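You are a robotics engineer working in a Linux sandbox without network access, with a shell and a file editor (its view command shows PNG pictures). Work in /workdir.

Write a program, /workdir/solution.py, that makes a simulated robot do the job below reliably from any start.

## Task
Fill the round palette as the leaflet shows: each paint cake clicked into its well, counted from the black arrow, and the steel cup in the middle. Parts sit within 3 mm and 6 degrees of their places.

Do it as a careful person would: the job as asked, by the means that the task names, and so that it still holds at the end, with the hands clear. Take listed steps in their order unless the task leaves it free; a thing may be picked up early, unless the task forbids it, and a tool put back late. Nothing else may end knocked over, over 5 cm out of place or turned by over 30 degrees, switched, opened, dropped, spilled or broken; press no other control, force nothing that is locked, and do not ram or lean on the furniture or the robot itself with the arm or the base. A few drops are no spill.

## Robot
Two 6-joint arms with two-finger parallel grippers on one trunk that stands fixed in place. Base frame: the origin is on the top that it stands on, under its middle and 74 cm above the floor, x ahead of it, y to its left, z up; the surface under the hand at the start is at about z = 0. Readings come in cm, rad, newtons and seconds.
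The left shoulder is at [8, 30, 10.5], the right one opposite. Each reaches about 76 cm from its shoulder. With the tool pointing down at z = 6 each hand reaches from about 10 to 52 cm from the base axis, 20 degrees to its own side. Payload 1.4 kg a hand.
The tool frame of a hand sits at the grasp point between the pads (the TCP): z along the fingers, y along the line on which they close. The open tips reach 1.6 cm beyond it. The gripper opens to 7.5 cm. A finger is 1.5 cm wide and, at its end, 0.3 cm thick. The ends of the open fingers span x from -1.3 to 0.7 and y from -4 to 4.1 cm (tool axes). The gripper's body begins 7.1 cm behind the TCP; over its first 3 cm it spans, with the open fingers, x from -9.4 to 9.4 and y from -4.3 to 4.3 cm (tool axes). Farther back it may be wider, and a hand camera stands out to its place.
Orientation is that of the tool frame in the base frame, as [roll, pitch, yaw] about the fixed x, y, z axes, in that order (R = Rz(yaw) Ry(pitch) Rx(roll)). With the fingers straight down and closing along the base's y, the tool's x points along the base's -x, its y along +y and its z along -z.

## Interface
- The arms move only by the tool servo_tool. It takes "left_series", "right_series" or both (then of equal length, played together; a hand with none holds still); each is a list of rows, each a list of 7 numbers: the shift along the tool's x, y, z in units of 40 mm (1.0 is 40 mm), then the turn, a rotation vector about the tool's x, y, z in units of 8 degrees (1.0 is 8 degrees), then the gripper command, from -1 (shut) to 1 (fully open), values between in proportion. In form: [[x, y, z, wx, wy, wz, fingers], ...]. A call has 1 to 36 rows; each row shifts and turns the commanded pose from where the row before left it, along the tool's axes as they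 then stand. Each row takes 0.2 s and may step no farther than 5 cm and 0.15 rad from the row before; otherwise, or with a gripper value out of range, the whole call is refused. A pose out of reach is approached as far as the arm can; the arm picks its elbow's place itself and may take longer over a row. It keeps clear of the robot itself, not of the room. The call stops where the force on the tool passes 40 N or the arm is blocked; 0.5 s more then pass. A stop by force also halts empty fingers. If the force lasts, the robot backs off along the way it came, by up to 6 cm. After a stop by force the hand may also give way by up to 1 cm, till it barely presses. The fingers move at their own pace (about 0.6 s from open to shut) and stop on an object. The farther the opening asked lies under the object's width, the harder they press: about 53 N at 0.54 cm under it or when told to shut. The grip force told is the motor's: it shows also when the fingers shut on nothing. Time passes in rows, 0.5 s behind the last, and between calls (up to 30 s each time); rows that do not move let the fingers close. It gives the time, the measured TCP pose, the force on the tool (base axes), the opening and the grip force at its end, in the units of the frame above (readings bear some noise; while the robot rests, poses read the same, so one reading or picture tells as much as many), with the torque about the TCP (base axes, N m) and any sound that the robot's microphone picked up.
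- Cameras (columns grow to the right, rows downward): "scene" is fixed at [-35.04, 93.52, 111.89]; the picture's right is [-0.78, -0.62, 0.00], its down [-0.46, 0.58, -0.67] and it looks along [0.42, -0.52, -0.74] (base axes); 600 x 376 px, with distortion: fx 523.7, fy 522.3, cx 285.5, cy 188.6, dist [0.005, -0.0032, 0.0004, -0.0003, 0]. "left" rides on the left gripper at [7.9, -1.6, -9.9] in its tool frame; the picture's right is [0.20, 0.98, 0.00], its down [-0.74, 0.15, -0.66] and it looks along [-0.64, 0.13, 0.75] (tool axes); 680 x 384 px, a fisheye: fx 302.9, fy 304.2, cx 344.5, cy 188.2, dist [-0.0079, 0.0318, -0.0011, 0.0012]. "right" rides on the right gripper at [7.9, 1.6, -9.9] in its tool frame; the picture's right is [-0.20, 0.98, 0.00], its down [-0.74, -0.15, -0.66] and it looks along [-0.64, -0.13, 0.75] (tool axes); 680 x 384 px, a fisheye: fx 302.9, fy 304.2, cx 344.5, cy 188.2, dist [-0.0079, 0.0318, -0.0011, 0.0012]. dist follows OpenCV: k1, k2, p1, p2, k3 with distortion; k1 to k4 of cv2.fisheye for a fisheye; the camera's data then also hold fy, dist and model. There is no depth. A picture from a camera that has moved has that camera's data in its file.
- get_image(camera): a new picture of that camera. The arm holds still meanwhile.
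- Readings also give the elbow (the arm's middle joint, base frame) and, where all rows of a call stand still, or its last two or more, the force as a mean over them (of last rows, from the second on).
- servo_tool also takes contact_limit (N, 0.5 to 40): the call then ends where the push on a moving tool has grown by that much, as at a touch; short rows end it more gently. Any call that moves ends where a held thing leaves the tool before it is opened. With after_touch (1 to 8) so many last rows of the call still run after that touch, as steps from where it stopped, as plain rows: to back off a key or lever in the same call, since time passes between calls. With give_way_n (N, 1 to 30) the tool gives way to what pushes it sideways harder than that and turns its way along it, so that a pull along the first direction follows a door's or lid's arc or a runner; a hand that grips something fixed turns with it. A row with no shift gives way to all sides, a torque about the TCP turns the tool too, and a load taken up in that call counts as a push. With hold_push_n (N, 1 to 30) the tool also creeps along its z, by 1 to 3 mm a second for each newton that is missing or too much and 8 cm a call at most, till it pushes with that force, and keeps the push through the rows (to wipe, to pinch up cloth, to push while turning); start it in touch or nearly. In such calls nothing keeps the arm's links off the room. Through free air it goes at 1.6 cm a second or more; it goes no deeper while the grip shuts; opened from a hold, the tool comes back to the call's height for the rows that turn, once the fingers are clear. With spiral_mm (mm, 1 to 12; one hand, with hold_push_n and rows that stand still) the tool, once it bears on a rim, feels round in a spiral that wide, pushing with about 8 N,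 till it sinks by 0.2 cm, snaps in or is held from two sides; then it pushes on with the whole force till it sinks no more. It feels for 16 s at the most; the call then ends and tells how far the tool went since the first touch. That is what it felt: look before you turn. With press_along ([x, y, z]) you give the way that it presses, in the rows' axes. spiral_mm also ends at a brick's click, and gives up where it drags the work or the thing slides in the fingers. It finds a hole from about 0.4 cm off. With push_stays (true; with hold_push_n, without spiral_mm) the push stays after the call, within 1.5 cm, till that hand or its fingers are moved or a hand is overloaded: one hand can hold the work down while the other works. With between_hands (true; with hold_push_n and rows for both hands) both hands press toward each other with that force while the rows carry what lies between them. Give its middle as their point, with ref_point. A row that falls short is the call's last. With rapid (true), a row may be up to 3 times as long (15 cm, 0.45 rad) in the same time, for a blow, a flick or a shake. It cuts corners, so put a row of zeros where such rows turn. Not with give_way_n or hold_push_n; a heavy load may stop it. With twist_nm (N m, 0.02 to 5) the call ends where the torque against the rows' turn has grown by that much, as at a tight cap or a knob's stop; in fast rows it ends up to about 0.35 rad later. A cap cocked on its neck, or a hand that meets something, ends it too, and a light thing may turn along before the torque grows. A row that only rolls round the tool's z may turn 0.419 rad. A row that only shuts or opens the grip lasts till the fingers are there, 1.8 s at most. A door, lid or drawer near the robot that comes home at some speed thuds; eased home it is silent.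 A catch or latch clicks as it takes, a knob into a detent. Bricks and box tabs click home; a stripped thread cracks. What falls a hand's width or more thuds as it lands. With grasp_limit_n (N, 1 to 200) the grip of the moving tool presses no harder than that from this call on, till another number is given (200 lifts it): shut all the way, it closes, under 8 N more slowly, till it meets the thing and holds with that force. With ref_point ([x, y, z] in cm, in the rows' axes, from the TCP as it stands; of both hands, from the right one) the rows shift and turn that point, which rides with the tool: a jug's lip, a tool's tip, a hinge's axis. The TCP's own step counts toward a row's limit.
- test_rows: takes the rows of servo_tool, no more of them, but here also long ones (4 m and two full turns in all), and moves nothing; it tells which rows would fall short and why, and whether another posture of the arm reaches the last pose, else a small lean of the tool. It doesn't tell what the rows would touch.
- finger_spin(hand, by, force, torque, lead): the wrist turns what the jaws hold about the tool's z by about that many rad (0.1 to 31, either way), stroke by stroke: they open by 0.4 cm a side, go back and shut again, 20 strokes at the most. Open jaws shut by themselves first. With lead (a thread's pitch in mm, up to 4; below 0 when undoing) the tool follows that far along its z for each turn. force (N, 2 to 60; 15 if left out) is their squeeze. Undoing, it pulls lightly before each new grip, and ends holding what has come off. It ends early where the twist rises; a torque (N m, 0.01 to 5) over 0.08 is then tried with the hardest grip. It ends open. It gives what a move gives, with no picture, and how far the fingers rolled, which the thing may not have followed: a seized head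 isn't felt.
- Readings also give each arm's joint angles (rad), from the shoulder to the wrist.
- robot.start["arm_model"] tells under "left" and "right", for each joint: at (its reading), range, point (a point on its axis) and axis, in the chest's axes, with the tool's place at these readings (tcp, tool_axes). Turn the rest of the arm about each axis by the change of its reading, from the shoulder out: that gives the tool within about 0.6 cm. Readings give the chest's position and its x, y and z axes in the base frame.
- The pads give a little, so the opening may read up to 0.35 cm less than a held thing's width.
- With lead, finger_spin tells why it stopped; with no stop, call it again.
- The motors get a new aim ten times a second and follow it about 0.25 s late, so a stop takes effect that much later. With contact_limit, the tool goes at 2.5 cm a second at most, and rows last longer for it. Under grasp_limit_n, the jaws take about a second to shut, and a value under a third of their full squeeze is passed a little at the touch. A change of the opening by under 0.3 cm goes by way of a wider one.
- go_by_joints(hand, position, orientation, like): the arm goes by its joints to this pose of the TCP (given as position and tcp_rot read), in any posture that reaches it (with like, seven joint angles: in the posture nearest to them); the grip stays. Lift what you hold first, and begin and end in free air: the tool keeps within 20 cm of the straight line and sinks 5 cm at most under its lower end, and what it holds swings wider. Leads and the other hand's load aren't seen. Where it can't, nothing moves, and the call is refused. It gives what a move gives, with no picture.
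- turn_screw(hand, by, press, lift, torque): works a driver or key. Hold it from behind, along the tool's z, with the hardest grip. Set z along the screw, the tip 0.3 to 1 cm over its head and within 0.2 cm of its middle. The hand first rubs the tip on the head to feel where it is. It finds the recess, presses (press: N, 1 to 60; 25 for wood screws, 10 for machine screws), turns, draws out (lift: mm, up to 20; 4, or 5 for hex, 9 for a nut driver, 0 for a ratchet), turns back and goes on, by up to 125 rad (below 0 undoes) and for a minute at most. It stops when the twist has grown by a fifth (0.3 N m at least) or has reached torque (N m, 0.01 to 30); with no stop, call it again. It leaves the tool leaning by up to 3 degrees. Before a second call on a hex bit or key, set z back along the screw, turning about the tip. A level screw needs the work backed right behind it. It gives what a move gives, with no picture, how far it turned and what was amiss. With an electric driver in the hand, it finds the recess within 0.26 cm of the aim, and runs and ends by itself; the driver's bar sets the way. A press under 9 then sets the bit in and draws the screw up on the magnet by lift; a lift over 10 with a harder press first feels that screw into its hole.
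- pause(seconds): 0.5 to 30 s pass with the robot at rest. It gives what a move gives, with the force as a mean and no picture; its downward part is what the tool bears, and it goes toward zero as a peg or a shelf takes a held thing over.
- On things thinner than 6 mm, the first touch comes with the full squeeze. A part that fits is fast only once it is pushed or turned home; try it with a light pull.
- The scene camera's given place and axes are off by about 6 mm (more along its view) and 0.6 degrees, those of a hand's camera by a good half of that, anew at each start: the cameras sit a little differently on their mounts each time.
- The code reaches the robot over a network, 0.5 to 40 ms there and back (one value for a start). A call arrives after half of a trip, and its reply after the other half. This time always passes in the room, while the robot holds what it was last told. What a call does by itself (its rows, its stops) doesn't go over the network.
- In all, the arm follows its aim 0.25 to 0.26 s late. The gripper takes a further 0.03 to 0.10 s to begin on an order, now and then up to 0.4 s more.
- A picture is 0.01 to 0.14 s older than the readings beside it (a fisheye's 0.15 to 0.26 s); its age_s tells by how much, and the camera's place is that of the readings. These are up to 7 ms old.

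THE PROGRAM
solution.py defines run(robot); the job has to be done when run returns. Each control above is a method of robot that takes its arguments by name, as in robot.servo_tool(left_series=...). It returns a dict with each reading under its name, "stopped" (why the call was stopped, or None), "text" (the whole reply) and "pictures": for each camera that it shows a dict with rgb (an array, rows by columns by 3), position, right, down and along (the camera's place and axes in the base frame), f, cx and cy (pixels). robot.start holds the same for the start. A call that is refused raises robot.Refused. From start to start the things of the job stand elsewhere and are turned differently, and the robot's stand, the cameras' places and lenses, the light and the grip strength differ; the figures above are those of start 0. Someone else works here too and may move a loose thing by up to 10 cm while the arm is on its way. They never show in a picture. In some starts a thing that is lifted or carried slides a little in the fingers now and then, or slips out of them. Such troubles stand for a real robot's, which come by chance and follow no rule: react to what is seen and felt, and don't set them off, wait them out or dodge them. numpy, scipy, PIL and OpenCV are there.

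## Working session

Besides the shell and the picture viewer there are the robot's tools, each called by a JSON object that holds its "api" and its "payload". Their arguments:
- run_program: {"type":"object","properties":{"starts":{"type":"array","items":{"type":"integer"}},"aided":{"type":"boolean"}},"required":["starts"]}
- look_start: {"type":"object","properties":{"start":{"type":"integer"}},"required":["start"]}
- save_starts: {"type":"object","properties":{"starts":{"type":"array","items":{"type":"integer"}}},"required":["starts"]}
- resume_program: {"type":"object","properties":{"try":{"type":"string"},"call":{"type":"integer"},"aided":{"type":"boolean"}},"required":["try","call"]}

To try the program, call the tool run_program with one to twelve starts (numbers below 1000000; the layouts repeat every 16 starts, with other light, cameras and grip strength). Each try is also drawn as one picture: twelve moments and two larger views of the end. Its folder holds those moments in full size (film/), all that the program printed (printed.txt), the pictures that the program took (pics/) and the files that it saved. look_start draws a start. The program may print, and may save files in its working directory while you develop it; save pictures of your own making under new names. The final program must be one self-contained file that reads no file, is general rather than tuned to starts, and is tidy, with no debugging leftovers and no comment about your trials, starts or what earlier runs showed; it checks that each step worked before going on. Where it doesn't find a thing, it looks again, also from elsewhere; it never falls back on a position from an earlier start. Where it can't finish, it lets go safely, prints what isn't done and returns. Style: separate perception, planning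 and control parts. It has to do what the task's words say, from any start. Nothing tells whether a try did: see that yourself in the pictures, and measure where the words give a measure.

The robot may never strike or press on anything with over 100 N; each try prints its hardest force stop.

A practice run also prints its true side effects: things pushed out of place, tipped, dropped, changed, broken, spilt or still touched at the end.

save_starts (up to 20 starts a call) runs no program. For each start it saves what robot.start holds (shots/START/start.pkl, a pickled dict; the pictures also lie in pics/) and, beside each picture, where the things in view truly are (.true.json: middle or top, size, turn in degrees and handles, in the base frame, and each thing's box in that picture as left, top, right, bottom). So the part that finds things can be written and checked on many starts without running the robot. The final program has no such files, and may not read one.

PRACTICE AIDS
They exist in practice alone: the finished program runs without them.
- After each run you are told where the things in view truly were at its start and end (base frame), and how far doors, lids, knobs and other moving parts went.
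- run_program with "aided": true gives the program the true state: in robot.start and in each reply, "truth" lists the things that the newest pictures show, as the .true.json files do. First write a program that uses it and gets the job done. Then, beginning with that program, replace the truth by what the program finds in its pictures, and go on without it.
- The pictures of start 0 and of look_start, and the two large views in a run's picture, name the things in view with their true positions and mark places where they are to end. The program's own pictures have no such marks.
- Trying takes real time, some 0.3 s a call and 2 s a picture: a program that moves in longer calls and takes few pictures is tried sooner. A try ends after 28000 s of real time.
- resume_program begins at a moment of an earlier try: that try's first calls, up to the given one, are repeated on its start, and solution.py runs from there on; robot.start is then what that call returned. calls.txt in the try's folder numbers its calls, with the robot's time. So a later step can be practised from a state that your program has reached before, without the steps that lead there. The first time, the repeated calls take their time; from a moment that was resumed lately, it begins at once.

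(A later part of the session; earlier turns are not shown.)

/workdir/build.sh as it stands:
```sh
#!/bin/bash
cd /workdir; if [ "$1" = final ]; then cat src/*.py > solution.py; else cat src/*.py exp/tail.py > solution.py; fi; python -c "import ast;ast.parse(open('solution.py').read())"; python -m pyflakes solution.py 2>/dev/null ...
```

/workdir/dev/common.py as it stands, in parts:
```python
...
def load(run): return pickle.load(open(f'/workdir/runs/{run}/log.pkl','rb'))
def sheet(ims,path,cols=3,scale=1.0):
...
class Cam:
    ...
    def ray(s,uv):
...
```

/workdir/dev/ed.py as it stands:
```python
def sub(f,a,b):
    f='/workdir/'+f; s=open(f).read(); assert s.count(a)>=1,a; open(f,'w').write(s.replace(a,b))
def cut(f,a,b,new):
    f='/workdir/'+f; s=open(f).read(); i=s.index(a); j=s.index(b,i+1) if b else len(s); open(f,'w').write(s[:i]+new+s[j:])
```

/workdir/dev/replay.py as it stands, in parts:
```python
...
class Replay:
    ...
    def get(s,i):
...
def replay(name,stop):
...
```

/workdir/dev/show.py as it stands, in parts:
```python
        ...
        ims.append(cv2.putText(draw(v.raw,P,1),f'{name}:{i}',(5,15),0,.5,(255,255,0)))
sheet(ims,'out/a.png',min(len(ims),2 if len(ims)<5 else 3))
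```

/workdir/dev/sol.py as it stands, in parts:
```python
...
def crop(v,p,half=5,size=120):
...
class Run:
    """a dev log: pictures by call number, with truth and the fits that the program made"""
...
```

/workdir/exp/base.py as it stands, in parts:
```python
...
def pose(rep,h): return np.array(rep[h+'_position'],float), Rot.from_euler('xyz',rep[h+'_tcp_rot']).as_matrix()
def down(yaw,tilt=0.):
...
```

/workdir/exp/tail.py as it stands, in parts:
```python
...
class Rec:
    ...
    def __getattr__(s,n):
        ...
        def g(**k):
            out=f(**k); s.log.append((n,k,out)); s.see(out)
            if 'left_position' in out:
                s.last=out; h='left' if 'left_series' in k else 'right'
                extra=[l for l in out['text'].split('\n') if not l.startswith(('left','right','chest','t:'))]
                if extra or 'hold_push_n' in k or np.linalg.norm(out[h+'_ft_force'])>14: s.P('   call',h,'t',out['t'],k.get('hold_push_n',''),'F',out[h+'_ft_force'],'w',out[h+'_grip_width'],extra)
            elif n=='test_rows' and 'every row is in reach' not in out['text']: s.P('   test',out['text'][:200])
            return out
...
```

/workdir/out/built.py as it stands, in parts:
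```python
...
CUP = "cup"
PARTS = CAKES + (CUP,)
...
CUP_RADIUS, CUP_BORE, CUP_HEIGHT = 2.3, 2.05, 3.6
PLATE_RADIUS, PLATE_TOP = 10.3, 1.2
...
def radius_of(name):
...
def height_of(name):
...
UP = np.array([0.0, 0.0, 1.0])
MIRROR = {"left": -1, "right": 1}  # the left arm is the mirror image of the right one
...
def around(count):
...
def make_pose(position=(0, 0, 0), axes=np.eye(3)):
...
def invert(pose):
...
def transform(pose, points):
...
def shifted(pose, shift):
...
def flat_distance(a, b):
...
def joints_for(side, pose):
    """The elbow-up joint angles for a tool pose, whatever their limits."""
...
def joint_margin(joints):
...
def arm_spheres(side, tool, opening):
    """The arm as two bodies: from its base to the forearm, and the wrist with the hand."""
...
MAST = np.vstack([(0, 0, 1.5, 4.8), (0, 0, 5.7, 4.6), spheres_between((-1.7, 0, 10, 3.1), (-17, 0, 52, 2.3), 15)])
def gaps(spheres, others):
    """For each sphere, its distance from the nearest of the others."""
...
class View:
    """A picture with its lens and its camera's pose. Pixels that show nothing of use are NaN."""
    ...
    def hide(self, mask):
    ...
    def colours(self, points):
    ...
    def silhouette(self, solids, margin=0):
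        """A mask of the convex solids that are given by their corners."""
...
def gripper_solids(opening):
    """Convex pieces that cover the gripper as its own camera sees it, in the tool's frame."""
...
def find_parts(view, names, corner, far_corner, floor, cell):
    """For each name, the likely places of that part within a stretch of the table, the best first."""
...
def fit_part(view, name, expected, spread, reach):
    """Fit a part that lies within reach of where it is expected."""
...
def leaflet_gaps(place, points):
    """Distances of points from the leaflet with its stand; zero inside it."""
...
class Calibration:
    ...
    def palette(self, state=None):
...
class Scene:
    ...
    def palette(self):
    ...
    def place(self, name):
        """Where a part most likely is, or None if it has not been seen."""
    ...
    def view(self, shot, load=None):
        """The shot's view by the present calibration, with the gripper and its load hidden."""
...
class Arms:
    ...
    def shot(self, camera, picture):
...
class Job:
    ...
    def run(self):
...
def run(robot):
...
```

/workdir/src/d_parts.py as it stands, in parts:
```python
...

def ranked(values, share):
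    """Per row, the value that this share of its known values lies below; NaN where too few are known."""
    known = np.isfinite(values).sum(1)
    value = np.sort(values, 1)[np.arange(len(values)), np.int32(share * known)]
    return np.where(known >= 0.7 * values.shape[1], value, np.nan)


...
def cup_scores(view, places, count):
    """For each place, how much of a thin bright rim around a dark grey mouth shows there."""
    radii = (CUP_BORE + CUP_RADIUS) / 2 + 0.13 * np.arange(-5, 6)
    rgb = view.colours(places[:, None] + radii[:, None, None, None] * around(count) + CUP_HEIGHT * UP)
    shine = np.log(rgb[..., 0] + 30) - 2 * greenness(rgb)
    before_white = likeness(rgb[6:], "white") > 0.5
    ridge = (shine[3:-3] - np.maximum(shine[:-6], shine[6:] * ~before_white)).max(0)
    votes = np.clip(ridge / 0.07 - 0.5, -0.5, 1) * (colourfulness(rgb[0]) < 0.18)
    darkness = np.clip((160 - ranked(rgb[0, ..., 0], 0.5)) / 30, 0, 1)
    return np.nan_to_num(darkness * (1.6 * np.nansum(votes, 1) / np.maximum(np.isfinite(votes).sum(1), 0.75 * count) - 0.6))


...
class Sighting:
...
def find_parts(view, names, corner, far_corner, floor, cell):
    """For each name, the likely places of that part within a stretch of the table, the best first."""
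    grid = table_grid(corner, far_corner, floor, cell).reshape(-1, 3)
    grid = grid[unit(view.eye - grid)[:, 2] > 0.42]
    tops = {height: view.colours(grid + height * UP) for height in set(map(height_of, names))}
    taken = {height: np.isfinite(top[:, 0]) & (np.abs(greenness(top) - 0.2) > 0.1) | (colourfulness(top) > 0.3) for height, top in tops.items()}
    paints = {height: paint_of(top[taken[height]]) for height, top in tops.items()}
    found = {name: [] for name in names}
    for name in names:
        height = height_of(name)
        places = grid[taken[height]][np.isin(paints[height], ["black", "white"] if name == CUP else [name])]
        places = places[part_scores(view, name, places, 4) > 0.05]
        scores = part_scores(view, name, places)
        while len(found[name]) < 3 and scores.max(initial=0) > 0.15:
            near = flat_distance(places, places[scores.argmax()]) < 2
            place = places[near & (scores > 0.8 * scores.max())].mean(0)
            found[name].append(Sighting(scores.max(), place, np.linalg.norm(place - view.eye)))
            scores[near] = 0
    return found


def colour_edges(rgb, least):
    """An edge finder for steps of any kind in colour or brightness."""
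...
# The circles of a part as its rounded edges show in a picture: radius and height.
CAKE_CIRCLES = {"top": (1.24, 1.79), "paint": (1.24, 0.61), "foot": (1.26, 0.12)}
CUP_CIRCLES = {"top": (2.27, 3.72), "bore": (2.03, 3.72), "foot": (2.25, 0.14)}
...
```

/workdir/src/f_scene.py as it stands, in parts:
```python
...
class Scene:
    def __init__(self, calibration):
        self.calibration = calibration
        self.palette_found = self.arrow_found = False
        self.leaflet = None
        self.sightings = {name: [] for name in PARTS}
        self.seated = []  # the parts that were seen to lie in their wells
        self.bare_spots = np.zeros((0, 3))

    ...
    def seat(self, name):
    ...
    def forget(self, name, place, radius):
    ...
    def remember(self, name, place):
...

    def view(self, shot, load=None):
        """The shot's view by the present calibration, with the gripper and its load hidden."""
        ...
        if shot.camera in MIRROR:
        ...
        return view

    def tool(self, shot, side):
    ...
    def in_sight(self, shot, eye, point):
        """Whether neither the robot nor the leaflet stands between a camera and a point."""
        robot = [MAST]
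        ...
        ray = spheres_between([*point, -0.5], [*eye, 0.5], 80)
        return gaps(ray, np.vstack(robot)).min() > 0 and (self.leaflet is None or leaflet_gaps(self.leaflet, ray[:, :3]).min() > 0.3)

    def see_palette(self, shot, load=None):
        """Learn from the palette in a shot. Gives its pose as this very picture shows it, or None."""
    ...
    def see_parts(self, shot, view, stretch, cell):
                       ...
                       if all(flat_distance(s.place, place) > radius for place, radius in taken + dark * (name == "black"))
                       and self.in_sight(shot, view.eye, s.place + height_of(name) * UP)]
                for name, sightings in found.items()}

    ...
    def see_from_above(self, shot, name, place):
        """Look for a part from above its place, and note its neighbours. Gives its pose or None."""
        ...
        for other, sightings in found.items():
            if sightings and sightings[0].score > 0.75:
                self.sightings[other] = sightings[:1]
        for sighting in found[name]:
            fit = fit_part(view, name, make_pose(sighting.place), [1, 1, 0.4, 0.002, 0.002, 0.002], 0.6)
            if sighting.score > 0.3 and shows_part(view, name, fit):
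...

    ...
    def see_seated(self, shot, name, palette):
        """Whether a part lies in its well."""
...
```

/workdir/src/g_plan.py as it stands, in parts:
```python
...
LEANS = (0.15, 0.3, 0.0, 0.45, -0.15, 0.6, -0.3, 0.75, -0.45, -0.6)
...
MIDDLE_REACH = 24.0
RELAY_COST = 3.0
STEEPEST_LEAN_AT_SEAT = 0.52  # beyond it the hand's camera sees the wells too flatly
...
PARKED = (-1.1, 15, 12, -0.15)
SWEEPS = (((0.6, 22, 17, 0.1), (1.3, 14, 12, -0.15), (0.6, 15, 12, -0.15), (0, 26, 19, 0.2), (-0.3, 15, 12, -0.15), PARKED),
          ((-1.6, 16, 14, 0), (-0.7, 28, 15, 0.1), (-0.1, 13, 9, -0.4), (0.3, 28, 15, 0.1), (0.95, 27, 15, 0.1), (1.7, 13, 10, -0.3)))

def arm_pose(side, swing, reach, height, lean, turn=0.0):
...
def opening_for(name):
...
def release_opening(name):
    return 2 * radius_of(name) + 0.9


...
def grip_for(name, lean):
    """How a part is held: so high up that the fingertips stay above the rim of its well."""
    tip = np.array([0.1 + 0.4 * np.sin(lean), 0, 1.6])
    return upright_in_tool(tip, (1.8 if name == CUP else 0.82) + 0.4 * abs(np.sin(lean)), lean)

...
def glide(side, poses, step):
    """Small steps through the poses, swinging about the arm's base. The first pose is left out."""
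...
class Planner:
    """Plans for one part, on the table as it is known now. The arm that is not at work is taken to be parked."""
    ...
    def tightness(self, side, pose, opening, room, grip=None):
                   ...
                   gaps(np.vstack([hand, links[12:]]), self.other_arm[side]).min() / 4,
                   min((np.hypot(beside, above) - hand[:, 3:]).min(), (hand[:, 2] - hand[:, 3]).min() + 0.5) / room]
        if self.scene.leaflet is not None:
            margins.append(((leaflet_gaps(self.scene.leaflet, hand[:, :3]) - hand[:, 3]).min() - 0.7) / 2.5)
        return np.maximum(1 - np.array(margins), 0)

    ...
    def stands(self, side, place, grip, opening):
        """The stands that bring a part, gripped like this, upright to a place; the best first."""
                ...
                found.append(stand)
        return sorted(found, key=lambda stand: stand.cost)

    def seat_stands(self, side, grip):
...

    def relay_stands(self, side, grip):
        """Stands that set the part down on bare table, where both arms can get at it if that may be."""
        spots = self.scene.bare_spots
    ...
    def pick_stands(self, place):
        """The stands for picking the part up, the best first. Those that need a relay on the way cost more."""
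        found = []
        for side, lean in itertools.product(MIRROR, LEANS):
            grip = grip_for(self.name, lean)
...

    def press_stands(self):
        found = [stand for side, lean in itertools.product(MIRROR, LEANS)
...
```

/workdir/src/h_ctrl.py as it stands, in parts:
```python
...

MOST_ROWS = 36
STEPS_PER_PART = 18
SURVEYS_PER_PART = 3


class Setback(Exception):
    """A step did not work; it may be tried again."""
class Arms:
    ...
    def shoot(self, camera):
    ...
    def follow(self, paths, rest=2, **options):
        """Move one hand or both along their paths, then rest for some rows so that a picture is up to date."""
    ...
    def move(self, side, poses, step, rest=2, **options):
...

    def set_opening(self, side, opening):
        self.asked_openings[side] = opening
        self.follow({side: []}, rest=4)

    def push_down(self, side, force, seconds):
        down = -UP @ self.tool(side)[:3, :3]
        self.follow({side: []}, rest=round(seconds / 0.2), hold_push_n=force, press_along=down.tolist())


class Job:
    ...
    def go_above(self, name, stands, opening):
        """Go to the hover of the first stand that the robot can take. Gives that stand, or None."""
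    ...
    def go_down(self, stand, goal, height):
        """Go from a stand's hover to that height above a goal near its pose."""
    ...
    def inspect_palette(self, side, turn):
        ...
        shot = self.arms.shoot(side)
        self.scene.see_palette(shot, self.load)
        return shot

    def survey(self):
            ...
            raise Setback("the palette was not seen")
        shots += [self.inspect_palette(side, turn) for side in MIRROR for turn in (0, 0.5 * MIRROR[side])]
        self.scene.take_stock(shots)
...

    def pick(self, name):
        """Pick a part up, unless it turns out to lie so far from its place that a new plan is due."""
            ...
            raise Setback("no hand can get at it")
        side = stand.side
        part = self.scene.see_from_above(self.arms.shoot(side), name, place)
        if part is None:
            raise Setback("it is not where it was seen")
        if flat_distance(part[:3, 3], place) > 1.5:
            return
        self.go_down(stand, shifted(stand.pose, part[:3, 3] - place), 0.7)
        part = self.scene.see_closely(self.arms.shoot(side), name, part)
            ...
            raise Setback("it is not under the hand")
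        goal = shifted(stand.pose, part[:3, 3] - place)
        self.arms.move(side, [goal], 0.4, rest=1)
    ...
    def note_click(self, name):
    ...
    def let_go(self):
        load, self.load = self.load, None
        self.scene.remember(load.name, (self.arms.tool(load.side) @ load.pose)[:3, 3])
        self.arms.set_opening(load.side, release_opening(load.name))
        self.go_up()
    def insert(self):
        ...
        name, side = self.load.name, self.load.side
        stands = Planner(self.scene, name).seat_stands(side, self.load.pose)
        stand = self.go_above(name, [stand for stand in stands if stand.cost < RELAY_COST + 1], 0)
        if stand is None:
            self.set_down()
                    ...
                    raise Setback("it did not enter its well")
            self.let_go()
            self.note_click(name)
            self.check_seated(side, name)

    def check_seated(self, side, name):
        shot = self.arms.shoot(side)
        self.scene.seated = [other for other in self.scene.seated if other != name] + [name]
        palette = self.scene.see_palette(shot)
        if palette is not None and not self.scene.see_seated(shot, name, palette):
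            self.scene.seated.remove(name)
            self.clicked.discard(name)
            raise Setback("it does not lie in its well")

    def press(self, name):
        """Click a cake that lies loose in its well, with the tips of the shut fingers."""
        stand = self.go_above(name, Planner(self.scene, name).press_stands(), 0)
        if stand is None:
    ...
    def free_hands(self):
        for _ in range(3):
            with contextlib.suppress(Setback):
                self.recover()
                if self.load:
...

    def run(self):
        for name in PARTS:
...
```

```bash
cd /workdir && cat > dev/t_a.py <<'E'
from replay import *
import built
ims=[]
orig=Scene.see_parts
def sp(s,shot,view,stretch,cell):
    f=orig(s,shot,view,stretch,cell)
    for x in f.get('cup',[]):
        if x.score>.3:
            fit=fit_part(view,'cup',make_pose(x.place),[1,1,.4,.002,.002,.002],.6)
            ok=flat_distance(x.place,T)<3
            print(shot.camera,ok,round(float(x.score),2),x.place,fit.seen,round(fit.support,2),'onpal',round(float(flat_distance(x.place,s.palette[:3,3])),1))
            ims.append(cv2.putText(crop(view,x.place+3.6*UP,5,130),f'{ok} {x.score:.2f} {fit.support:.2f}',(2,12),0,.4,(255,0,0)))
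    return f
Scene.see_parts=sp
for n,k in (('010_start9',136),('010_start15',130)):
    T=[x['centre'] for x in pickle.load(open(f'runs/{n}/log2.pkl','rb'))[0][0][2]['truth'] if 'cup' in x['name']]
    T=T[0] if T else Run(n).T[28]['cup']['centre']
    replay(n,k)
sheet(ims,'out/a.png',9)
E
time python dev/t_a.py
```

```text
left True 0.95 [10.12 -4.78  0.3 ] 107 0.53 onpal 24.8
left False 0.56 [50.37 -1.98  0.3 ] 107 0.55 onpal 21.8
right False 0.43 [49.85 -4.95  0.3 ] 107 0.38 onpal 22.9
right False 0.32 [30.25 12.55  0.3 ] 107 0.33 onpal 4.3
left False 0.66 [28.85 17.1   0.3 ] 106 0.26 onpal 9.0
left False 0.35 [34.8 12.9  0.3] 107 0.28 onpal 5.8
right True 0.88 [10.16 -5.02  0.3 ] 104 0.59 onpal 24.9
left True 0.84 [ 9.86 -4.95  0.3 ] 107 0.55 onpal 25.1
right True 0.95 [10.12 -5.13  0.3 ] 104 0.64 onpal 25.0
left False 0.6 [48.8  -0.75  0.3 ] 107 0.46 onpal 19.9
left True 0.95 [10.12 -4.78  0.3 ] 107 0.59 onpal 24.8
left True 0.65 [ 9.74 -5.23  0.3 ] 107 0.56 onpal 25.4
left False 0.34 [35.85 12.55  0.3 ] 94 0.22 onpal 6.3
right False 0.33 [33.75 12.2   0.3 ] 107 0.26 onpal 4.6
right True 0.7 [10.07 -4.83  0.3 ] 69 0.77 onpal 24.9
left False 0.8 [27.99  3.5   0.3 ] 67 0.33 onpal 5.8
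orange: a move was stopped (stopped in row 1 (left hand): the force on the tool passed its limit at 40 N (the readings are from after the stop); the commanded pose is now the measured one)
orange: a move was stopped (stopped in row 4 (right hand): the held thing left the tool; the commanded pose is now the measured one)
scene False 0.68 [28.85 18.85  0.3 ] 108 0.45 onpal 5.3
scene False 0.53 [ 69.62 -30.15   0.3 ] 108 0.34 onpal 58.6
left False 0.8 [35.85 18.67  0.3 ] 81 0.31 onpal 6.6
right False 0.59 [26.22 16.57  0.3 ] 107 0.33 onpal 5.5
right False 0.5 [29.55 17.45  0.3 ] 107 0.46 onpal 3.8
right False 0.31 [50.55 -1.8   0.3 ] 107 0.42 onpal 25.1
left False 0.69 [29.2  14.65  0.3 ] 107 0.41 onpal 2.0
left False 0.66 [34.45 11.15  0.3 ] 63 0.35 onpal 4.4
left False 0.58 [34.45 18.5   0.3 ] 107 0.23 onpal 5.6
right True 0.65 [ 49.62 -18.83   0.3 ] 108 0.56 onpal 37.7
left False 0.41 [28.85 22.    0.3 ] 86 0.29 onpal 8.3
left False 0.33 [35.5 19.2  0.3] 61 0.3 onpal 6.8
left True 0.56 [ 49.85 -17.9    0.3 ] 108 0.62 onpal 37.0
left False 0.69 [35.15 19.55  0.3 ] 107 0.37 onpal 6.8
left False 0.65 [32.35 22.    0.3 ] 105 0.35 onpal 8.1
left False 0.43 [49.5   2.22  0.3 ] 108 0.51 onpal 21.8
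scene False 0.42 [25.   18.15  0.3 ] 107 0.39 onpal 7.4
left False 0.52 [35.5 18.5  0.3] 71 0.31 onpal 6.3
left False 0.59 [23.95 19.2   0.3 ] 93 0.33 onpal 8.8
left False 0.58 [35.5 12.2  0.3] 83 0.33 onpal 4.7
right True 0.97 [ 49.27 -18.37   0.3 ] 107 0.54 onpal 37.1
right False 0.58 [35.5 15.   0.3] 107 0.3 onpal 4.5
right False 0.55 [33.05 17.45  0.3 ] 107 0.31 onpal 3.9
right False 0.44 [29.9  11.85  0.3 ] 73 0.4 onpal 2.5
right False 0.41 [29.72 17.8   0.3 ] 107 0.41 onpal 4.0
right False 0.8 [21.75 15.5   0.3 ] 102 0.35 onpal 9.5
right False 0.45 [21.41  8.84  0.3 ] 104 0.23 onpal 11.0
left False 0.54 [24.47 20.13  0.3 ] 104 0.28 onpal 9.0
left False 0.33 [27.22 21.13  0.3 ] 107 0.24 onpal 8.0
real	0m52.467s
user	0m51.338s
sys	0m1.049s
```

View /workdir/out/a.png

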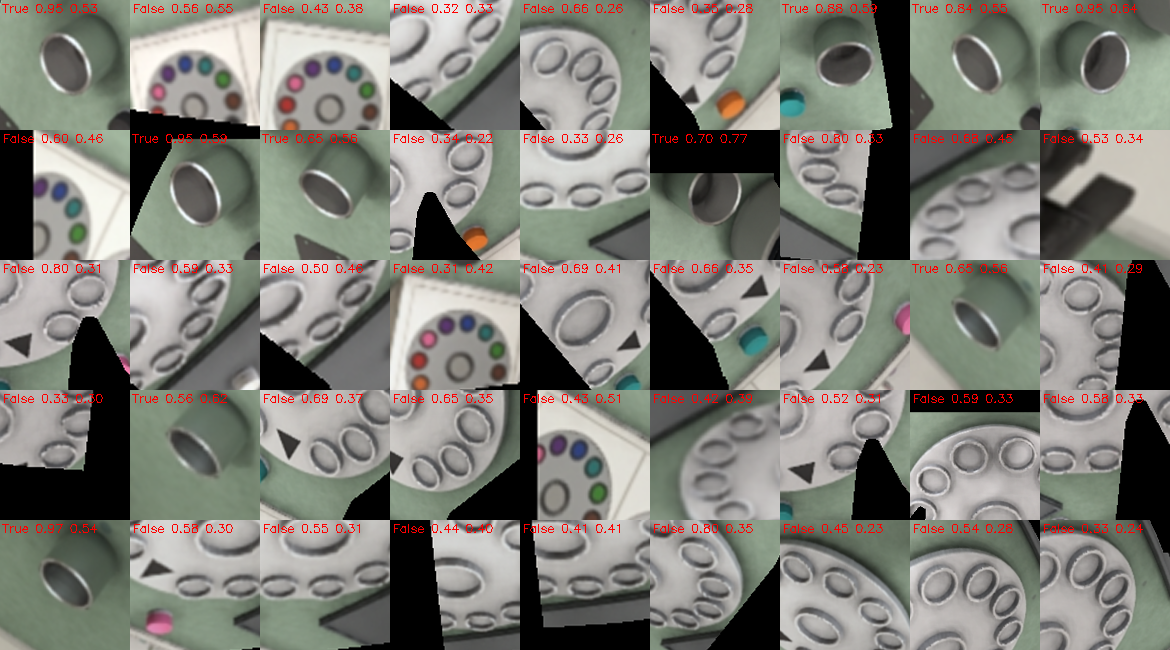

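```bash
cd /workdir && cat > dev/mk_views.py <<'E'
from replay import *
# stores every view given to see_parts, with the truth, for detector work
for n in sys.argv[1:]:
    R=Run(n); V=[]; r=Replay(n)
    def sp(s,shot,view,stretch,cell,orig=Scene.see_parts):
        V.append((r.i,shot,view.pose.copy(),stretch,cell,list(s.seated),s.palette,s.leaflet,R.T[r.i],dict(s.calibration.mounts))); return orig(s,shot,view,stretch,cell)
    o=Scene.see_parts; Scene.see_parts=sp
    try: Job(r).run()
    except (End,AssertionError) as e: print(n,repr(e))
    Scene.see_parts=o
    pickle.dump(V,open(f'out/views_{n}.pkl','wb')); print(n,len(V),flush=True)
E
(python dev/mk_views.py 010_start1 010_start2 010_start3 010_start4 | grep "^010" &  python dev/mk_views.py 010_start5 010_start7 010_start9 010_start15 | grep "^010"; wait)
```

```text
010_start5 35
010_start7 37
010_start9 42
010_start15 60
010_start1 53
010_start2 32
010_start3 58
010_start4 57
```

```bash
cd /workdir && cat >> dev/sol.py <<'E'
def stored_views(pat='*'):
    for f in sorted(glob.glob(f'/workdir/out/views_{pat}.pkl')):
        for i,shot,pose,stretch,cell,seated,pal,leaf,T,mounts in pickle.load(open(f,'rb')):
            v=View(shot.picture,pose)
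            if shot.camera in MIRROR: v.hide(v.silhouette([transform(pose@invert(mounts[shot.camera]),s) for s in gripper_solids(shot.openings[shot.camera])],2))
            yield f.split('views_')[1][:-4],i,shot,v,stretch,cell,seated,pal,leaf,T
E
cat > dev/t_cup.py <<'E'
from sol import *
rows=[];ims=[]
for run,i,shot,v,stretch,cell,seated,pal,leaf,T in stored_views():
    if 'cup' in seated or 'cup' not in T: continue
    for x in find_parts(v,['cup'],*stretch,.3,cell)['cup']:
        if x.score<.3: continue
        if leaf is not None and leaflet_gaps(leaf,x.place[None])[0]<1.3: continue
        ok=flat_distance(x.place,T['cup']['centre'])<3
        radii=(CUP_BORE+CUP_RADIUS)/2+.13*np.arange(-5,6)
        rgb=v.colours(x.place+radii[:,None,None]*around(16)+3.6*UP)[...,0]
        mouth=np.nanmedian(rgb[0]); rim=np.nanmax(np.nan_to_num(rgb[3:-3]),0); rim=rim[rim>0]
        f=fit_part(v,'cup',make_pose(x.place),[1,1,.4,.002,.002,.002],.6)
        rows.append((ok,shot.camera=='scene',x.score,mouth,np.median(rim)/mouth,np.percentile(rim,75)/mouth,f.support,flat_distance(x.place,pal[:3,3])))
        ims.append(crop(v,x.place+3.6*UP,5,100))
R=np.array(rows,float); pickle.dump((R,ims),open('out/cuprows.pkl','wb'))
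for sc in (0,1):
  for ok in (1,0):
    m=(R[:,0]==ok)&(R[:,1]==sc); print('scene',sc,'true',ok,m.sum())
    if m.any(): print(np.percentile(R[m][:,2:],[0,5,25,50,75,95,100],axis=0))
E
time python dev/t_cup.py
```

```text
scene 0 true 1 89
[[ 0.39 60.43  1.55  1.67  0.48 17.75]
 [ 0.61 63.08  1.72  1.93  0.54 18.44]
 [ 0.73 69.43  1.86  2.22  0.61 21.7 ]
 [ 0.94 74.47  1.97  2.44  0.66 24.34]
 [ 1.   77.79  2.11  2.65  0.74 37.09]
 [ 1.   85.62  2.25  2.87  0.82 38.23]
 [ 1.   97.71  2.33  3.39  0.94 38.76]]
scene 0 true 0 81
[[  0.3   55.25   1.     1.25   0.19   1.4 ]
 [  0.33  86.57   1.28   1.32   0.23   2.5 ]
 [  0.41 116.96   1.36   1.42   0.28   4.75]
 [  0.5  126.71   1.46   1.51   0.31   6.97]
 [  0.64 137.04   1.57   1.67   0.35   8.28]
 [  0.8  143.13   2.24   2.47   0.42   9.91]
 [  0.95 153.28   2.81   3.18   0.54  12.46]]
scene 1 true 1 8
[[ 0.48 58.14  1.54  1.68  0.49 21.68]
 [ 0.55 60.87  1.56  1.71  0.49 21.68]
 [ 0.68 67.31  1.61  1.77  0.51 21.72]
 [ 0.77 70.4   1.64  1.79  0.54 30.76]
 [ 0.89 77.12  1.67  1.97  0.69 38.09]
 [ 0.96 77.99  1.77  2.15  0.71 38.87]
 [ 0.97 78.1   1.82  2.16  0.72 38.88]]
scene 1 true 0 5
[[  0.33  53.56   1.24   1.32   0.28   5.32]
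 [  0.34  54.37   1.25   1.34   0.29   5.66]
 [  0.42  57.64   1.26   1.4    0.34   7.  ]
 [  0.46 115.39   1.36   1.48   0.35   7.38]
 [  0.53 123.19   2.11   3.52   0.39  50.33]
 [  0.65 127.7    3.13   3.74   0.44  56.95]
 [  0.68 128.83   3.39   3.8    0.45  58.61]]
real	0m37.314s
user	0m35.985s
sys	0m2.130s
```

```bash
cd /workdir && cat dev/t_slip.py; python dev/t_slip.py runs/010_* | cut -c1-200 | head -40; grep -h "  rel" runs/010_*/out.txt | awk '{print $NF}' | sort -n | uniq -c; grep -h SETBACK runs/010_*/out.txt | cut -d' ' -f4- | cut -c1-80 | sort | uniq -c
```

```text
from sol import *
for name in sys.argv[1:]:
    name=name.split('/')[-1]; R=Run(name)
    for i,(n,k,o) in enumerate(R.log):
        if n=='servo_tool' and o['stopped'] and 'left the tool' in o['stopped']:
            h='left' if 'left_series' in k else 'right'; a=rpose(R.rep[i-1],h); T=R.T[i-1]
            m=min((m for m in PARTS if m in T),key=lambda m:np.linalg.norm(T[m]['centre']-a[:3,3])); j=i+1
            while j<len(R.log)-1 and not (R.log[j][0]=='get_image' and any(m in x['name'] for x in R.log[j][2].get('truth',[]))): j+=1
            print(name,i,m,'rows',len(k[h+'_series']),o['stopped'][11:18],'before',T[m]['centre'],T[m]['tilt'],'tool z %.1f->%.1f'%(a[2,3],o[h+'_position'][2]),'w',o[h+'_grip_width'],'after',R.T[j][m]['centre'],R.T[j][m]['tilt'])
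010_start1 233 blue rows 9 row 5 ( before [26.2, -16.5, 2.1] 0 tool z 3.1->5.2 w 3.54 after [26.2, -16.5, 2.1] 0
010_start2 232 brown rows 25 row 1 ( before [30.7, 1.4, 8.0] 23 tool z 9.4->10.0 w 3.46 after [32.1, 2.7, 2.1] 0
010_start3 224 brown rows 9 row 4 ( before [34.9, 5.9, 2.1] 0 tool z 3.1->4.3 w 3.48 after [34.9, 5.9, 2.2] 0
010_start3 280 white rows 9 row 4 ( before [42.1, 2.4, 2.1] 0 tool z 2.8->4.1 w 3.52 after [42.1, 2.4, 2.1] 0
010_start3 349 white rows 9 row 7 ( before [42.0, 2.4, 2.1] 0 tool z 2.9->7.5 w 3.5 after [44.8, 7.1, 0.9] 180
010_start4 230 brown rows 9 row 3 ( before [30.9, 0.0, 2.1] 0 tool z 3.7->4.1 w 3.44 after [30.9, 0.0, 2.1] 0
010_start4 251 brown rows 9 row 4 ( before [30.9, 0.0, 2.1] 0 tool z 3.1->4.4 w 3.5 after [30.9, 0.0, 2.1] 0
010_start4 268 brown rows 9 row 4 ( before [30.9, 0.0, 2.1] 0 tool z 3.2->4.5 w 3.46 after [30.9, 0.0, 2.1] 0
010_start4 303 black rows 9 row 4 ( before [34.9, -1.0, 2.1] 0 tool z 3.2->4.5 w 3.45 after [34.9, -1.0, 2.1] 0
010_start4 342 white rows 9 row 4 ( before [37.9, -3.9, 2.1] 0 tool z 3.6->4.8 w 3.47 after [37.9, -3.9, 2.1] 0
010_start5 275 black rows 9 row 4 ( before [35.8, 2.1, 2.1] 0 tool z 3.7->4.8 w 3.48 after [35.8, 2.1, 2.1] 0
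010_start7 343 cup rows 9 row 9 ( before [47.0, -51.5, 1.8] 0 tool z 3.0->9.7 w 0.0 after [46.8, -50.1, 1.8] 0
010_start9 88 orange rows 9 row 4 ( before [34.8, 0.8, 2.1] 0 tool z 3.2->4.3 w 3.45 after [34.8, 0.8, 2.1] 0
     90 0
    140 1
     20 2
      2 180
      1 a move was stopped (stopped in row 1 (left hand): the force on the tool passed i
      1 a move was stopped (stopped in row 1 (right hand): the force on the tool passed 
      1 a move was stopped (stopped in row 1 (right hand): the held thing left the tool;
      1 a move was stopped (stopped in row 3 (left hand): the held thing left the tool; 
      3 a move was stopped (stopped in row 4 (left hand): the held thing left the tool; 
      5 a move was stopped (stopped in row 4 (right hand): the held thing left the tool;
      1 a move was stopped (stopped in row 5 (right hand): the held thing left the tool;
      1 a move was stopped (stopped in row 7 (left hand): the held thing left the tool; 
      1 a move was stopped (stopped in row 7 (right hand): the arm was blocked (forearm 
      1 a move was stopped (stopped in row 9 (right hand): the held thing left the tool;
      2 it did not enter its well
      2 it is not under the hand
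      5 it is not where it was seen
```

```bash
cd /workdir && grep -H "MOVED \(colour\|round\|first\|second\)" runs/010_*/out.txt | cut -c1-200;  grep -v "stops so far" runs/010_start9/out.txt | awk '$1>=326 && $1<=345' | cut -c1-200; python dev/show.py 010_start9:331,333; grep -n "" runs/010_start9/calls.txt | sed -n 326,336p | cut -c1-150
```

```text
runs/010_start2/out.txt:230    MOVED round palette [31.2, -6.6, 1.0] [31.3, -5.9, 4.5] -88.0 -87.0 tilt 23
runs/010_start2/out.txt:232    MOVED round palette [31.3, -5.9, 4.5] [32.0, -5.3, 1.0] -87.0 -91.0 tilt 0
runs/010_start3/out.txt:349    MOVED round palette [35.3, -2.0, 1.0] [35.8, -1.9, 1.0] -86.0 -87.0 tilt 0
runs/010_start9/out.txt:333    MOVED colour wheel leaflet [59.0, 11.5, 13.3] [59.6, 10.7, 13.3] -88.0 -90.0 tilt 0
328   pal [-0.05 -0.05  0.06] [ 0.35 -0.01  0.08] 386 0.86 True
328   fit green [27.64 15.49  1.44] [-0.   -0.01  1.  ] 84 0.76 True true [27.9, 15.2, 2.1] tilt 0
328 == pick brown t 472.4 [54.61 36.64  0.3 ] true [55.7, 36.5, 0.9] tilt 0
331   stand left lean 0.45 turn -1.21 cost 3.34 [0.  0.  6.5] err [0.09 0.14 0.26]
332   fit brown [55.57 37.17 -0.06] [0. 0. 1.] 84 0.73 True true [55.7, 36.5, 0.9] tilt 0
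333    MOVED colour wheel leaflet [59.0, 11.5, 13.3] [59.6, 10.7, 13.3] -88.0 -90.0 tilt 0
334   fit brown [55.59 36.94 -0.1 ] [ 0. -0.  1.] 86 0.70 True true [55.7, 36.5, 0.9] tilt 0
337    MOVED brown [55.7, 36.4, 0.9] [54.8, 36.2, 7.3] -66.0 -66.0 tilt 0
337 == insert brown t 491.4
339   stand left lean 0.45 turn 0.00 cost 0.18 [0.  0.  6.5] err [-0.11 -0.32  0.13]
340   fit brown [0.67 0.01 2.5 ] [-0.43  0.   -0.9 ] 57 0.79 True true [31.8, 15.7, 8.8] tilt 0
340   pal [-0.05  0.04 -0.14] [0.05 0.33 0.21] 374 0.82 True
340   rel [-0.05 -0.35  6.76] true [-0.04 -0.32  6.75] 0
342   fit brown [0.68 0.04 2.49] [-0.43  0.   -0.9 ] 57 0.89 True true [32.1, 16.2, 3.3] tilt 1
342   pal [-0.09  0.01 -0.06] [0.05 0.26 0.21] 337 0.66 True
342   rel [0.18 0.24 1.15] true [0.23 0.2  1.25] 1
326:326 470.1 s servo_tool
327:327 472.4 s servo_tool
328:328 472.4 s get_image
329:329 479.0 s servo_tool
330:330 479.1 s test_rows
331:331 483.6 s servo_tool
332:332 483.6 s get_image
333:333 486.1 s servo_tool
334:334 486.1 s get_image
335:335 487.5 s servo_tool
336:336 489.1 s servo_tool
```

View /workdir/out/a.png

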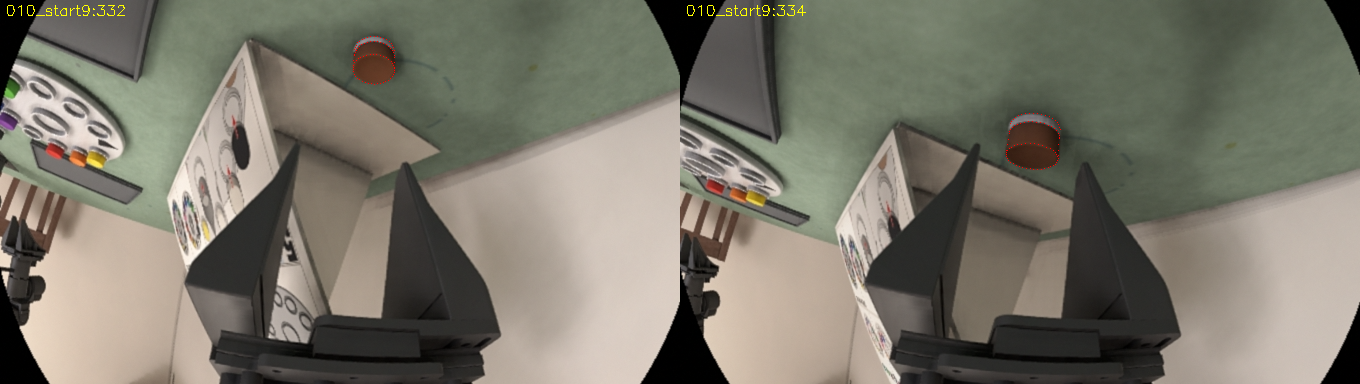

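```bash
cd /workdir && cat > dev/e1.py <<'E'
from ed import *
# cup detector
sub('src/d_parts.py','np.clip((160 - ranked(rgb[0, ..., 0], 0.5)) / 30, 0, 1)','np.clip((125 - ranked(rgb[0, ..., 0], 0.5)) / 25, 0, 1)')
sub('src/d_parts.py','''            found[name].append(Sighting(scores.max(), place, np.linalg.norm(place - view.eye)))
''','''            doubtful = name == CUP and fit_part(view, CUP, make_pose(place), STANDING, 0.6).support < 0.46
            found[name].append(Sighting(scores.max() * (0.4 if doubtful else 1), place, np.linalg.norm(place - view.eye)))
''')
sub('src/d_parts.py','''    return found


def colour_edges''','''    return {name: sorted(sightings, key=lambda sighting: -sighting.score) for name, sightings in found.items()}


def colour_edges''')
sub('src/d_parts.py','''

def ranked(''','''
STANDING = (1, 1, 0.4, 0.002, 0.002, 0.002)  # how far the pose of a standing part may lie from its sighting


def ranked(''')
sub('src/f_scene.py','[1, 1, 0.4, 0.002, 0.002, 0.002]','STANDING')
sub('src/f_scene.py','''                       and self.in_sight(shot, view.eye, s.place + height_of(name) * UP)]''','''                       and self.leaflet_gap([s.place]) > radius_of(name) - 1
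                       and self.in_sight(shot, view.eye, s.place + height_of(name) * UP)]''')
sub('src/f_scene.py','(self.leaflet is None or leaflet_gaps(self.leaflet, ray[:, :3]).min() > 0.3)','self.leaflet_gap(ray[:, :3]) > 0.3')
sub('src/f_scene.py','''    def view(self, shot''','''    def leaflet_gap(self, points, radii=0.0):
        return np.inf if self.leaflet is None else (leaflet_gaps(self.leaflet, points) - radii).min()

    def on_palette(self, place):
        return flat_distance(place, self.palette[:3, 3]) < PLATE_RADIUS

    def view(self, shot''')
sub('src/f_scene.py','if sightings and sightings[0].score > 0.75:','if sightings and sightings[0].score > 0.75 and not self.on_palette(sightings[0].place):')
# planning
sub('src/g_plan.py',''' + 0.5) / room]
        if self.scene.leaflet is not None:
            margins.append(((leaflet_gaps(self.scene.leaflet, hand[:, :3]) - hand[:, 3]).min() - 0.7) / 2.5)
''',''' + 0.5) / room,
                   (self.scene.leaflet_gap(hand[:, :3], hand[:, 3]) - 0.7) / 2.5]
''')
sub('src/g_plan.py','2 * radius_of(name) + 0.9','2 * radius_of(name) + 1.3')
sub('src/g_plan.py','(1.8 if name == CUP else 0.82) + 0.4 * abs(np.sin(lean))','(1.8 if name == CUP else 0.92) + 0.5 * abs(np.sin(lean))')
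sub('src/g_plan.py','RELAY_COST = 3.0','RELAY_COST = 2.2')
cut('src/g_plan.py','    def relay_stands','        """Stands that set','''    @functools.cached_property
    def seat_costs(self):
        """For each hand and lean of the grip, the cost of its best stand at the seat."""
        return {(side, lean): min((stand.cost for stand in self.seat_stands(side, grip_for(self.name, lean))), default=np.inf)
                for side, lean in itertools.product(MIRROR, LEANS)}

    def insert_stands(self, side, grip):
        """The stands at the seat, as far as they are better than taking another grip."""
        limit = min(self.seat_costs.values()) + RELAY_COST + 0.5
        return [stand for stand in self.seat_stands(side, grip) if stand.cost < limit]

    def relay_stands(self, side, grip):
''')
cut('src/g_plan.py','''        found = []
        for side, lean in itertools.product(MIRROR, LEANS):''','        return sorted','''        found, by_relay = [], min(self.seat_costs.values()) + RELAY_COST
        for (side, lean), seat_cost in self.seat_costs.items() if by_relay < np.inf else ():
            for stand in self.stands(side, place, grip_for(self.name, lean), opening_for(self.name)):
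                stand.cost += min(seat_cost, by_relay)
                found.append(stand)
''')
sub('src/g_plan.py','(0.3, 28, 15, 0.1), (0.95, 27, 15, 0.1), (1.7, 13, 10, -0.3))','(0.35, 28, 15, 0.1), (0.95, 17, 18, 0.3), (1.7, 13, 10, -0.1))')
# control
cut('src/h_ctrl.py','    def pick(self','        self.go_down(stand, shifted','''    def approach(self, name):
        """Go above a loose part, and plan anew if it lies off its place. Gives the stand, aimed at the part, and the part's pose."""
        for tolerance in (0.6, 1.5, 1.5):
            place = self.scene.place(name)
            stand = self.go_above(name, Planner(self.scene, name).pick_stands(place), opening_for(name))
            if stand is None:
                self.scene.forget(name, place, 4)
                raise Setback("no hand can bring it to its well")
            part = self.scene.see_from_above(self.arms.shoot(stand.side), name, place)
            if part is None:
                raise Setback("it is not where it was seen")
            stand.pose = shifted(stand.pose, part[:3, 3] - place)
            if flat_distance(part[:3, 3], place) < tolerance:
                return stand, part
        raise Setback("it does not stay in its place")

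    def pick(self, name):
        stand, part = self.approach(name)
        side = stand.side
''')
sub('src/h_ctrl.py','self.go_down(stand, shifted(stand.pose, part[:3, 3] - place), 0.7)','self.go_down(stand, stand.pose, 0.7)')
sub('src/h_ctrl.py','goal = shifted(stand.pose, part[:3, 3] - place)','goal = shifted(stand.pose, (part - stand.pose @ stand.grip)[:3, 3])')
sub('src/h_ctrl.py','''        stands = Planner(self.scene, name).seat_stands(side, self.load.pose)
        stand = self.go_above(name, [stand for stand in stands if stand.cost < RELAY_COST + 1], 0)
''','''        stand = self.go_above(name, Planner(self.scene, name).insert_stands(side, self.load.pose), 0)
''')
sub('src/h_ctrl.py','''    def set_opening(self, side, opening):
        self.asked_openings[side] = opening
        self.follow({side: []}, rest=4)
''','''    def set_opening(self, side, opening, rise=0.0):
        self.asked_openings[side] = opening
        self.move(side, [shifted(self.tool(side), rise * UP)], 0.2, rest=3)
''')
sub('src/h_ctrl.py','''press_along=down.tolist())
''','''press_along=down.tolist())
        self.move(side, [shifted(self.tool(side), force / ARM_STIFFNESS * UP)], 1.0)
''')
sub('src/h_ctrl.py','''    def push_down(self, side, force, seconds):
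''','''    def push_down(self, side, force, seconds):
        """Push straight down for a while, then ease off most of the force."""
''')
sub('src/h_ctrl.py','MOST_ROWS = 36\n','MOST_ROWS = 36\nARM_STIFFNESS = 50.0  # N/cm, at most\nROUNDS = 2\n')
sub('src/h_ctrl.py','''(self.arms.tool(load.side) @ load.pose)[:3, 3])
        self.arms.set_opening(load.side, release_opening(load.name))''','''(self.arms.tool(load.side) @ load.pose)[:3, 3])
        self.arms.set_opening(load.side, release_opening(load.name), rise=0.3)''')
sub('src/h_ctrl.py','''            self.let_go()
            self.note_click(name)''','''            self.scene.seated.add(name)
            self.let_go()
            self.note_click(name)''')
cut('src/h_ctrl.py','    def check_seated','    def press','''    def check_seated(self, side, name):
        shot = self.arms.shoot(side)
        palette = self.scene.see_palette(shot)
        if palette is not None and not self.scene.see_seated(shot, name, palette):
            self.unseat(name)
            raise Setback("it does not lie in its well")

    def unseat(self, name):
        self.scene.seated.discard(name)
        self.scene.remember(name, self.scene.seat(name))

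''')
sub('src/h_ctrl.py','''        side = stand.side
        self.go_down(stand, stand.pose, 0.7)''','''        side = stand.side
        if self.scene.is_at_seat(name, part):
            self.scene.seated.add(name)
            self.check_seated(side, name)
            return
        self.clicked.discard(name)
        self.go_down(stand, stand.pose, 0.7)''')
sub('src/f_scene.py','''    def view(self, shot''','''    def is_at_seat(self, name, pose):
        return flat_distance(pose[:3, 3], self.seat(name)) < 1

    def view(self, shot''')
sub('src/f_scene.py','self.seated = []','self.seated = set()')
cut('src/h_ctrl.py','    def run(self):','        with contextlib.suppress(Setback):\n            self.park','''    def check_all(self):
        """Look at the palette from several places, till each part that should be there has shown in its well."""
        unseen, looked = set(self.scene.seated), False
        for turn, side in itertools.product((0, 0.6, -0.6), MIRROR):
            if unseen:
                shot, palette = self.inspect_palette(side, turn)
                if palette is not None:
                    unseen, looked = {name for name in unseen if not self.scene.see_seated(shot, name, palette)}, True
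        for name in unseen if looked else ():
            print(f"{name}: it does not show in its well")
            self.unseat(name)

    def run(self):
        for _ in range(ROUNDS):
            for name in PARTS:
                self.fit(name)
            with contextlib.suppress(Setback):
                self.check_all()
            if all(map(self.is_done, PARTS)):
                break
''')
sub('src/h_ctrl.py','''        self.scene.see_palette(shot, self.load)
        return shot
''','''        return shot, self.scene.see_palette(shot, self.load)
''')
sub('src/h_ctrl.py','[self.inspect_palette(side, turn) for','[self.inspect_palette(side, turn)[0] for')
sub('src/d_parts.py','{"top": (1.24, 1.79), "paint": (1.24, 0.61), "foot": (1.26, 0.12)}','{"top": (1.243, 1.785), "paint": (1.245, 0.6), "foot": (1.265, 0.11)}')
sub('exp/tail.py',"('left','right','chest','t:')","('left','right','chest','t:','stops so far')")
E
cp -r src out/src_010 && python dev/e1.py && ./build.sh && grep -h "stops so far" runs/010_start9/out.txt | head -1 | cut -c1-200
cat > dev/t_sweep.py <<'E'
from sol import *
for sw in SWEEPS:
    poses=[PARKED]+list(sw)+[PARKED]
    for a,b in zip(poses,poses[1:]):
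        P={s:glide(s,[arm_pose(s,*a),arm_pose(s,*b)],3.5) for s in MIRROR}
        g=min(gaps(np.vstack(arm_spheres('left',l,7.5)),np.vstack(arm_spheres('right',r,7.5))).min() for l,r in zip(P['left'],P['right']))
        m=min(gaps(arm_spheres('left',l,7.5)[1],np.vstack([MAST,arm_spheres('left',l,7.5)[0][:12]])).min() for l in P['left'])
        print(b,'%.1f %.1f %.2f'%(g,m,min(joint_margin(joints_for('left',l)) for l in P['left'])))
E
python dev/t_sweep.py
```

```text
1684 solution.py
65    call left t 100.7  F [-0.3, 1.4, 2.0] w 3.19 ['stops so far: 1, the hardest at 40 N', 'stopped in row 1 (left hand): the force on the tool passed its limit at 40 N (the readings are from after t
(0.6, 22, 17, 0.1) 16.3 3.2 0.11
(1.3, 14, 12, -0.15) 0.4 2.4 0.10
(0.6, 15, 12, -0.15) 2.1 2.5 0.11
(0, 26, 19, 0.2) 24.5 3.9 0.11
(-0.3, 15, 12, -0.15) 37.0 2.9 0.11
(-1.1, 15, 12, -0.15) 37.0 2.9 0.11
(-1.1, 15, 12, -0.15) 37.0 2.9 0.11
(-1.6, 16, 14, 0) 37.0 3.0 0.11
(-0.7, 28, 15, 0.1) 37.0 4.3 0.14
(-0.1, 13, 9, -0.4) 37.0 1.8 0.10
(0.35, 28, 15, 0.1) 24.2 3.2 0.10
(0.95, 17, 18, 0.3) 13.5 4.7 0.18
(1.7, 13, 10, -0.1) 2.4 1.4 0.17
(-1.1, 15, 12, -0.15) 1.7 1.4 0.11
```

```bash
cd /workdir && cat > dev/e2.py <<'E'
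from ed import *
sub('src/g_plan.py','(1.3, 14, 12, -0.15)','(1.3, 13.5, 12, -0.13)')
sub('src/h_ctrl.py','''        if self.scene.is_at_seat(name, part):
            self.scene.seated.add(name)
            self.check_seated(side, name)
            return
''','''        if self.scene.is_at_seat(name, part) and (name in self.clicked or self.shows_seated(side, name)):
            self.scene.seated.add(name)
            return
''')
cut('src/h_ctrl.py','    def check_seated','            self.unseat','''    def shows_seated(self, side, name):
        """Whether the hand's camera shows a part in its well; None if it does not show the palette."""
        shot = self.arms.shoot(side)
        palette = self.scene.see_palette(shot)
        return None if palette is None else bool(self.scene.see_seated(shot, name, palette))

    def check_seated(self, side, name):
        if self.shows_seated(side, name) is False:
''')
E
python dev/e2.py && ./build.sh && cat > dev/summ.sh <<'E'
#!/bin/bash
# short account of a batch of runs
cd /workdir
for d in runs/$1_start*; do echo "--- $d $(grep -h 'end t' $d/out.txt | cut -d' ' -f2-) picks $(grep -c '== pick' $d/out.txt) relays $(grep -c '== set_down' $d/out.txt) press $(grep -c '== press' $d/out.txt) surveys $(grep -c '== survey' $d/out.txt)"; grep -h "SETBACK\|MOVED \(colour\|round\|first\|second\)\|Error\|pop\|thud" $d/out.txt | cut -c1-${2:-130} | head -${3:-12}; grep "does not show in" $d/printed.txt; done
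E
chmod +x dev/summ.sh
```

```text
1687 solution.py
```

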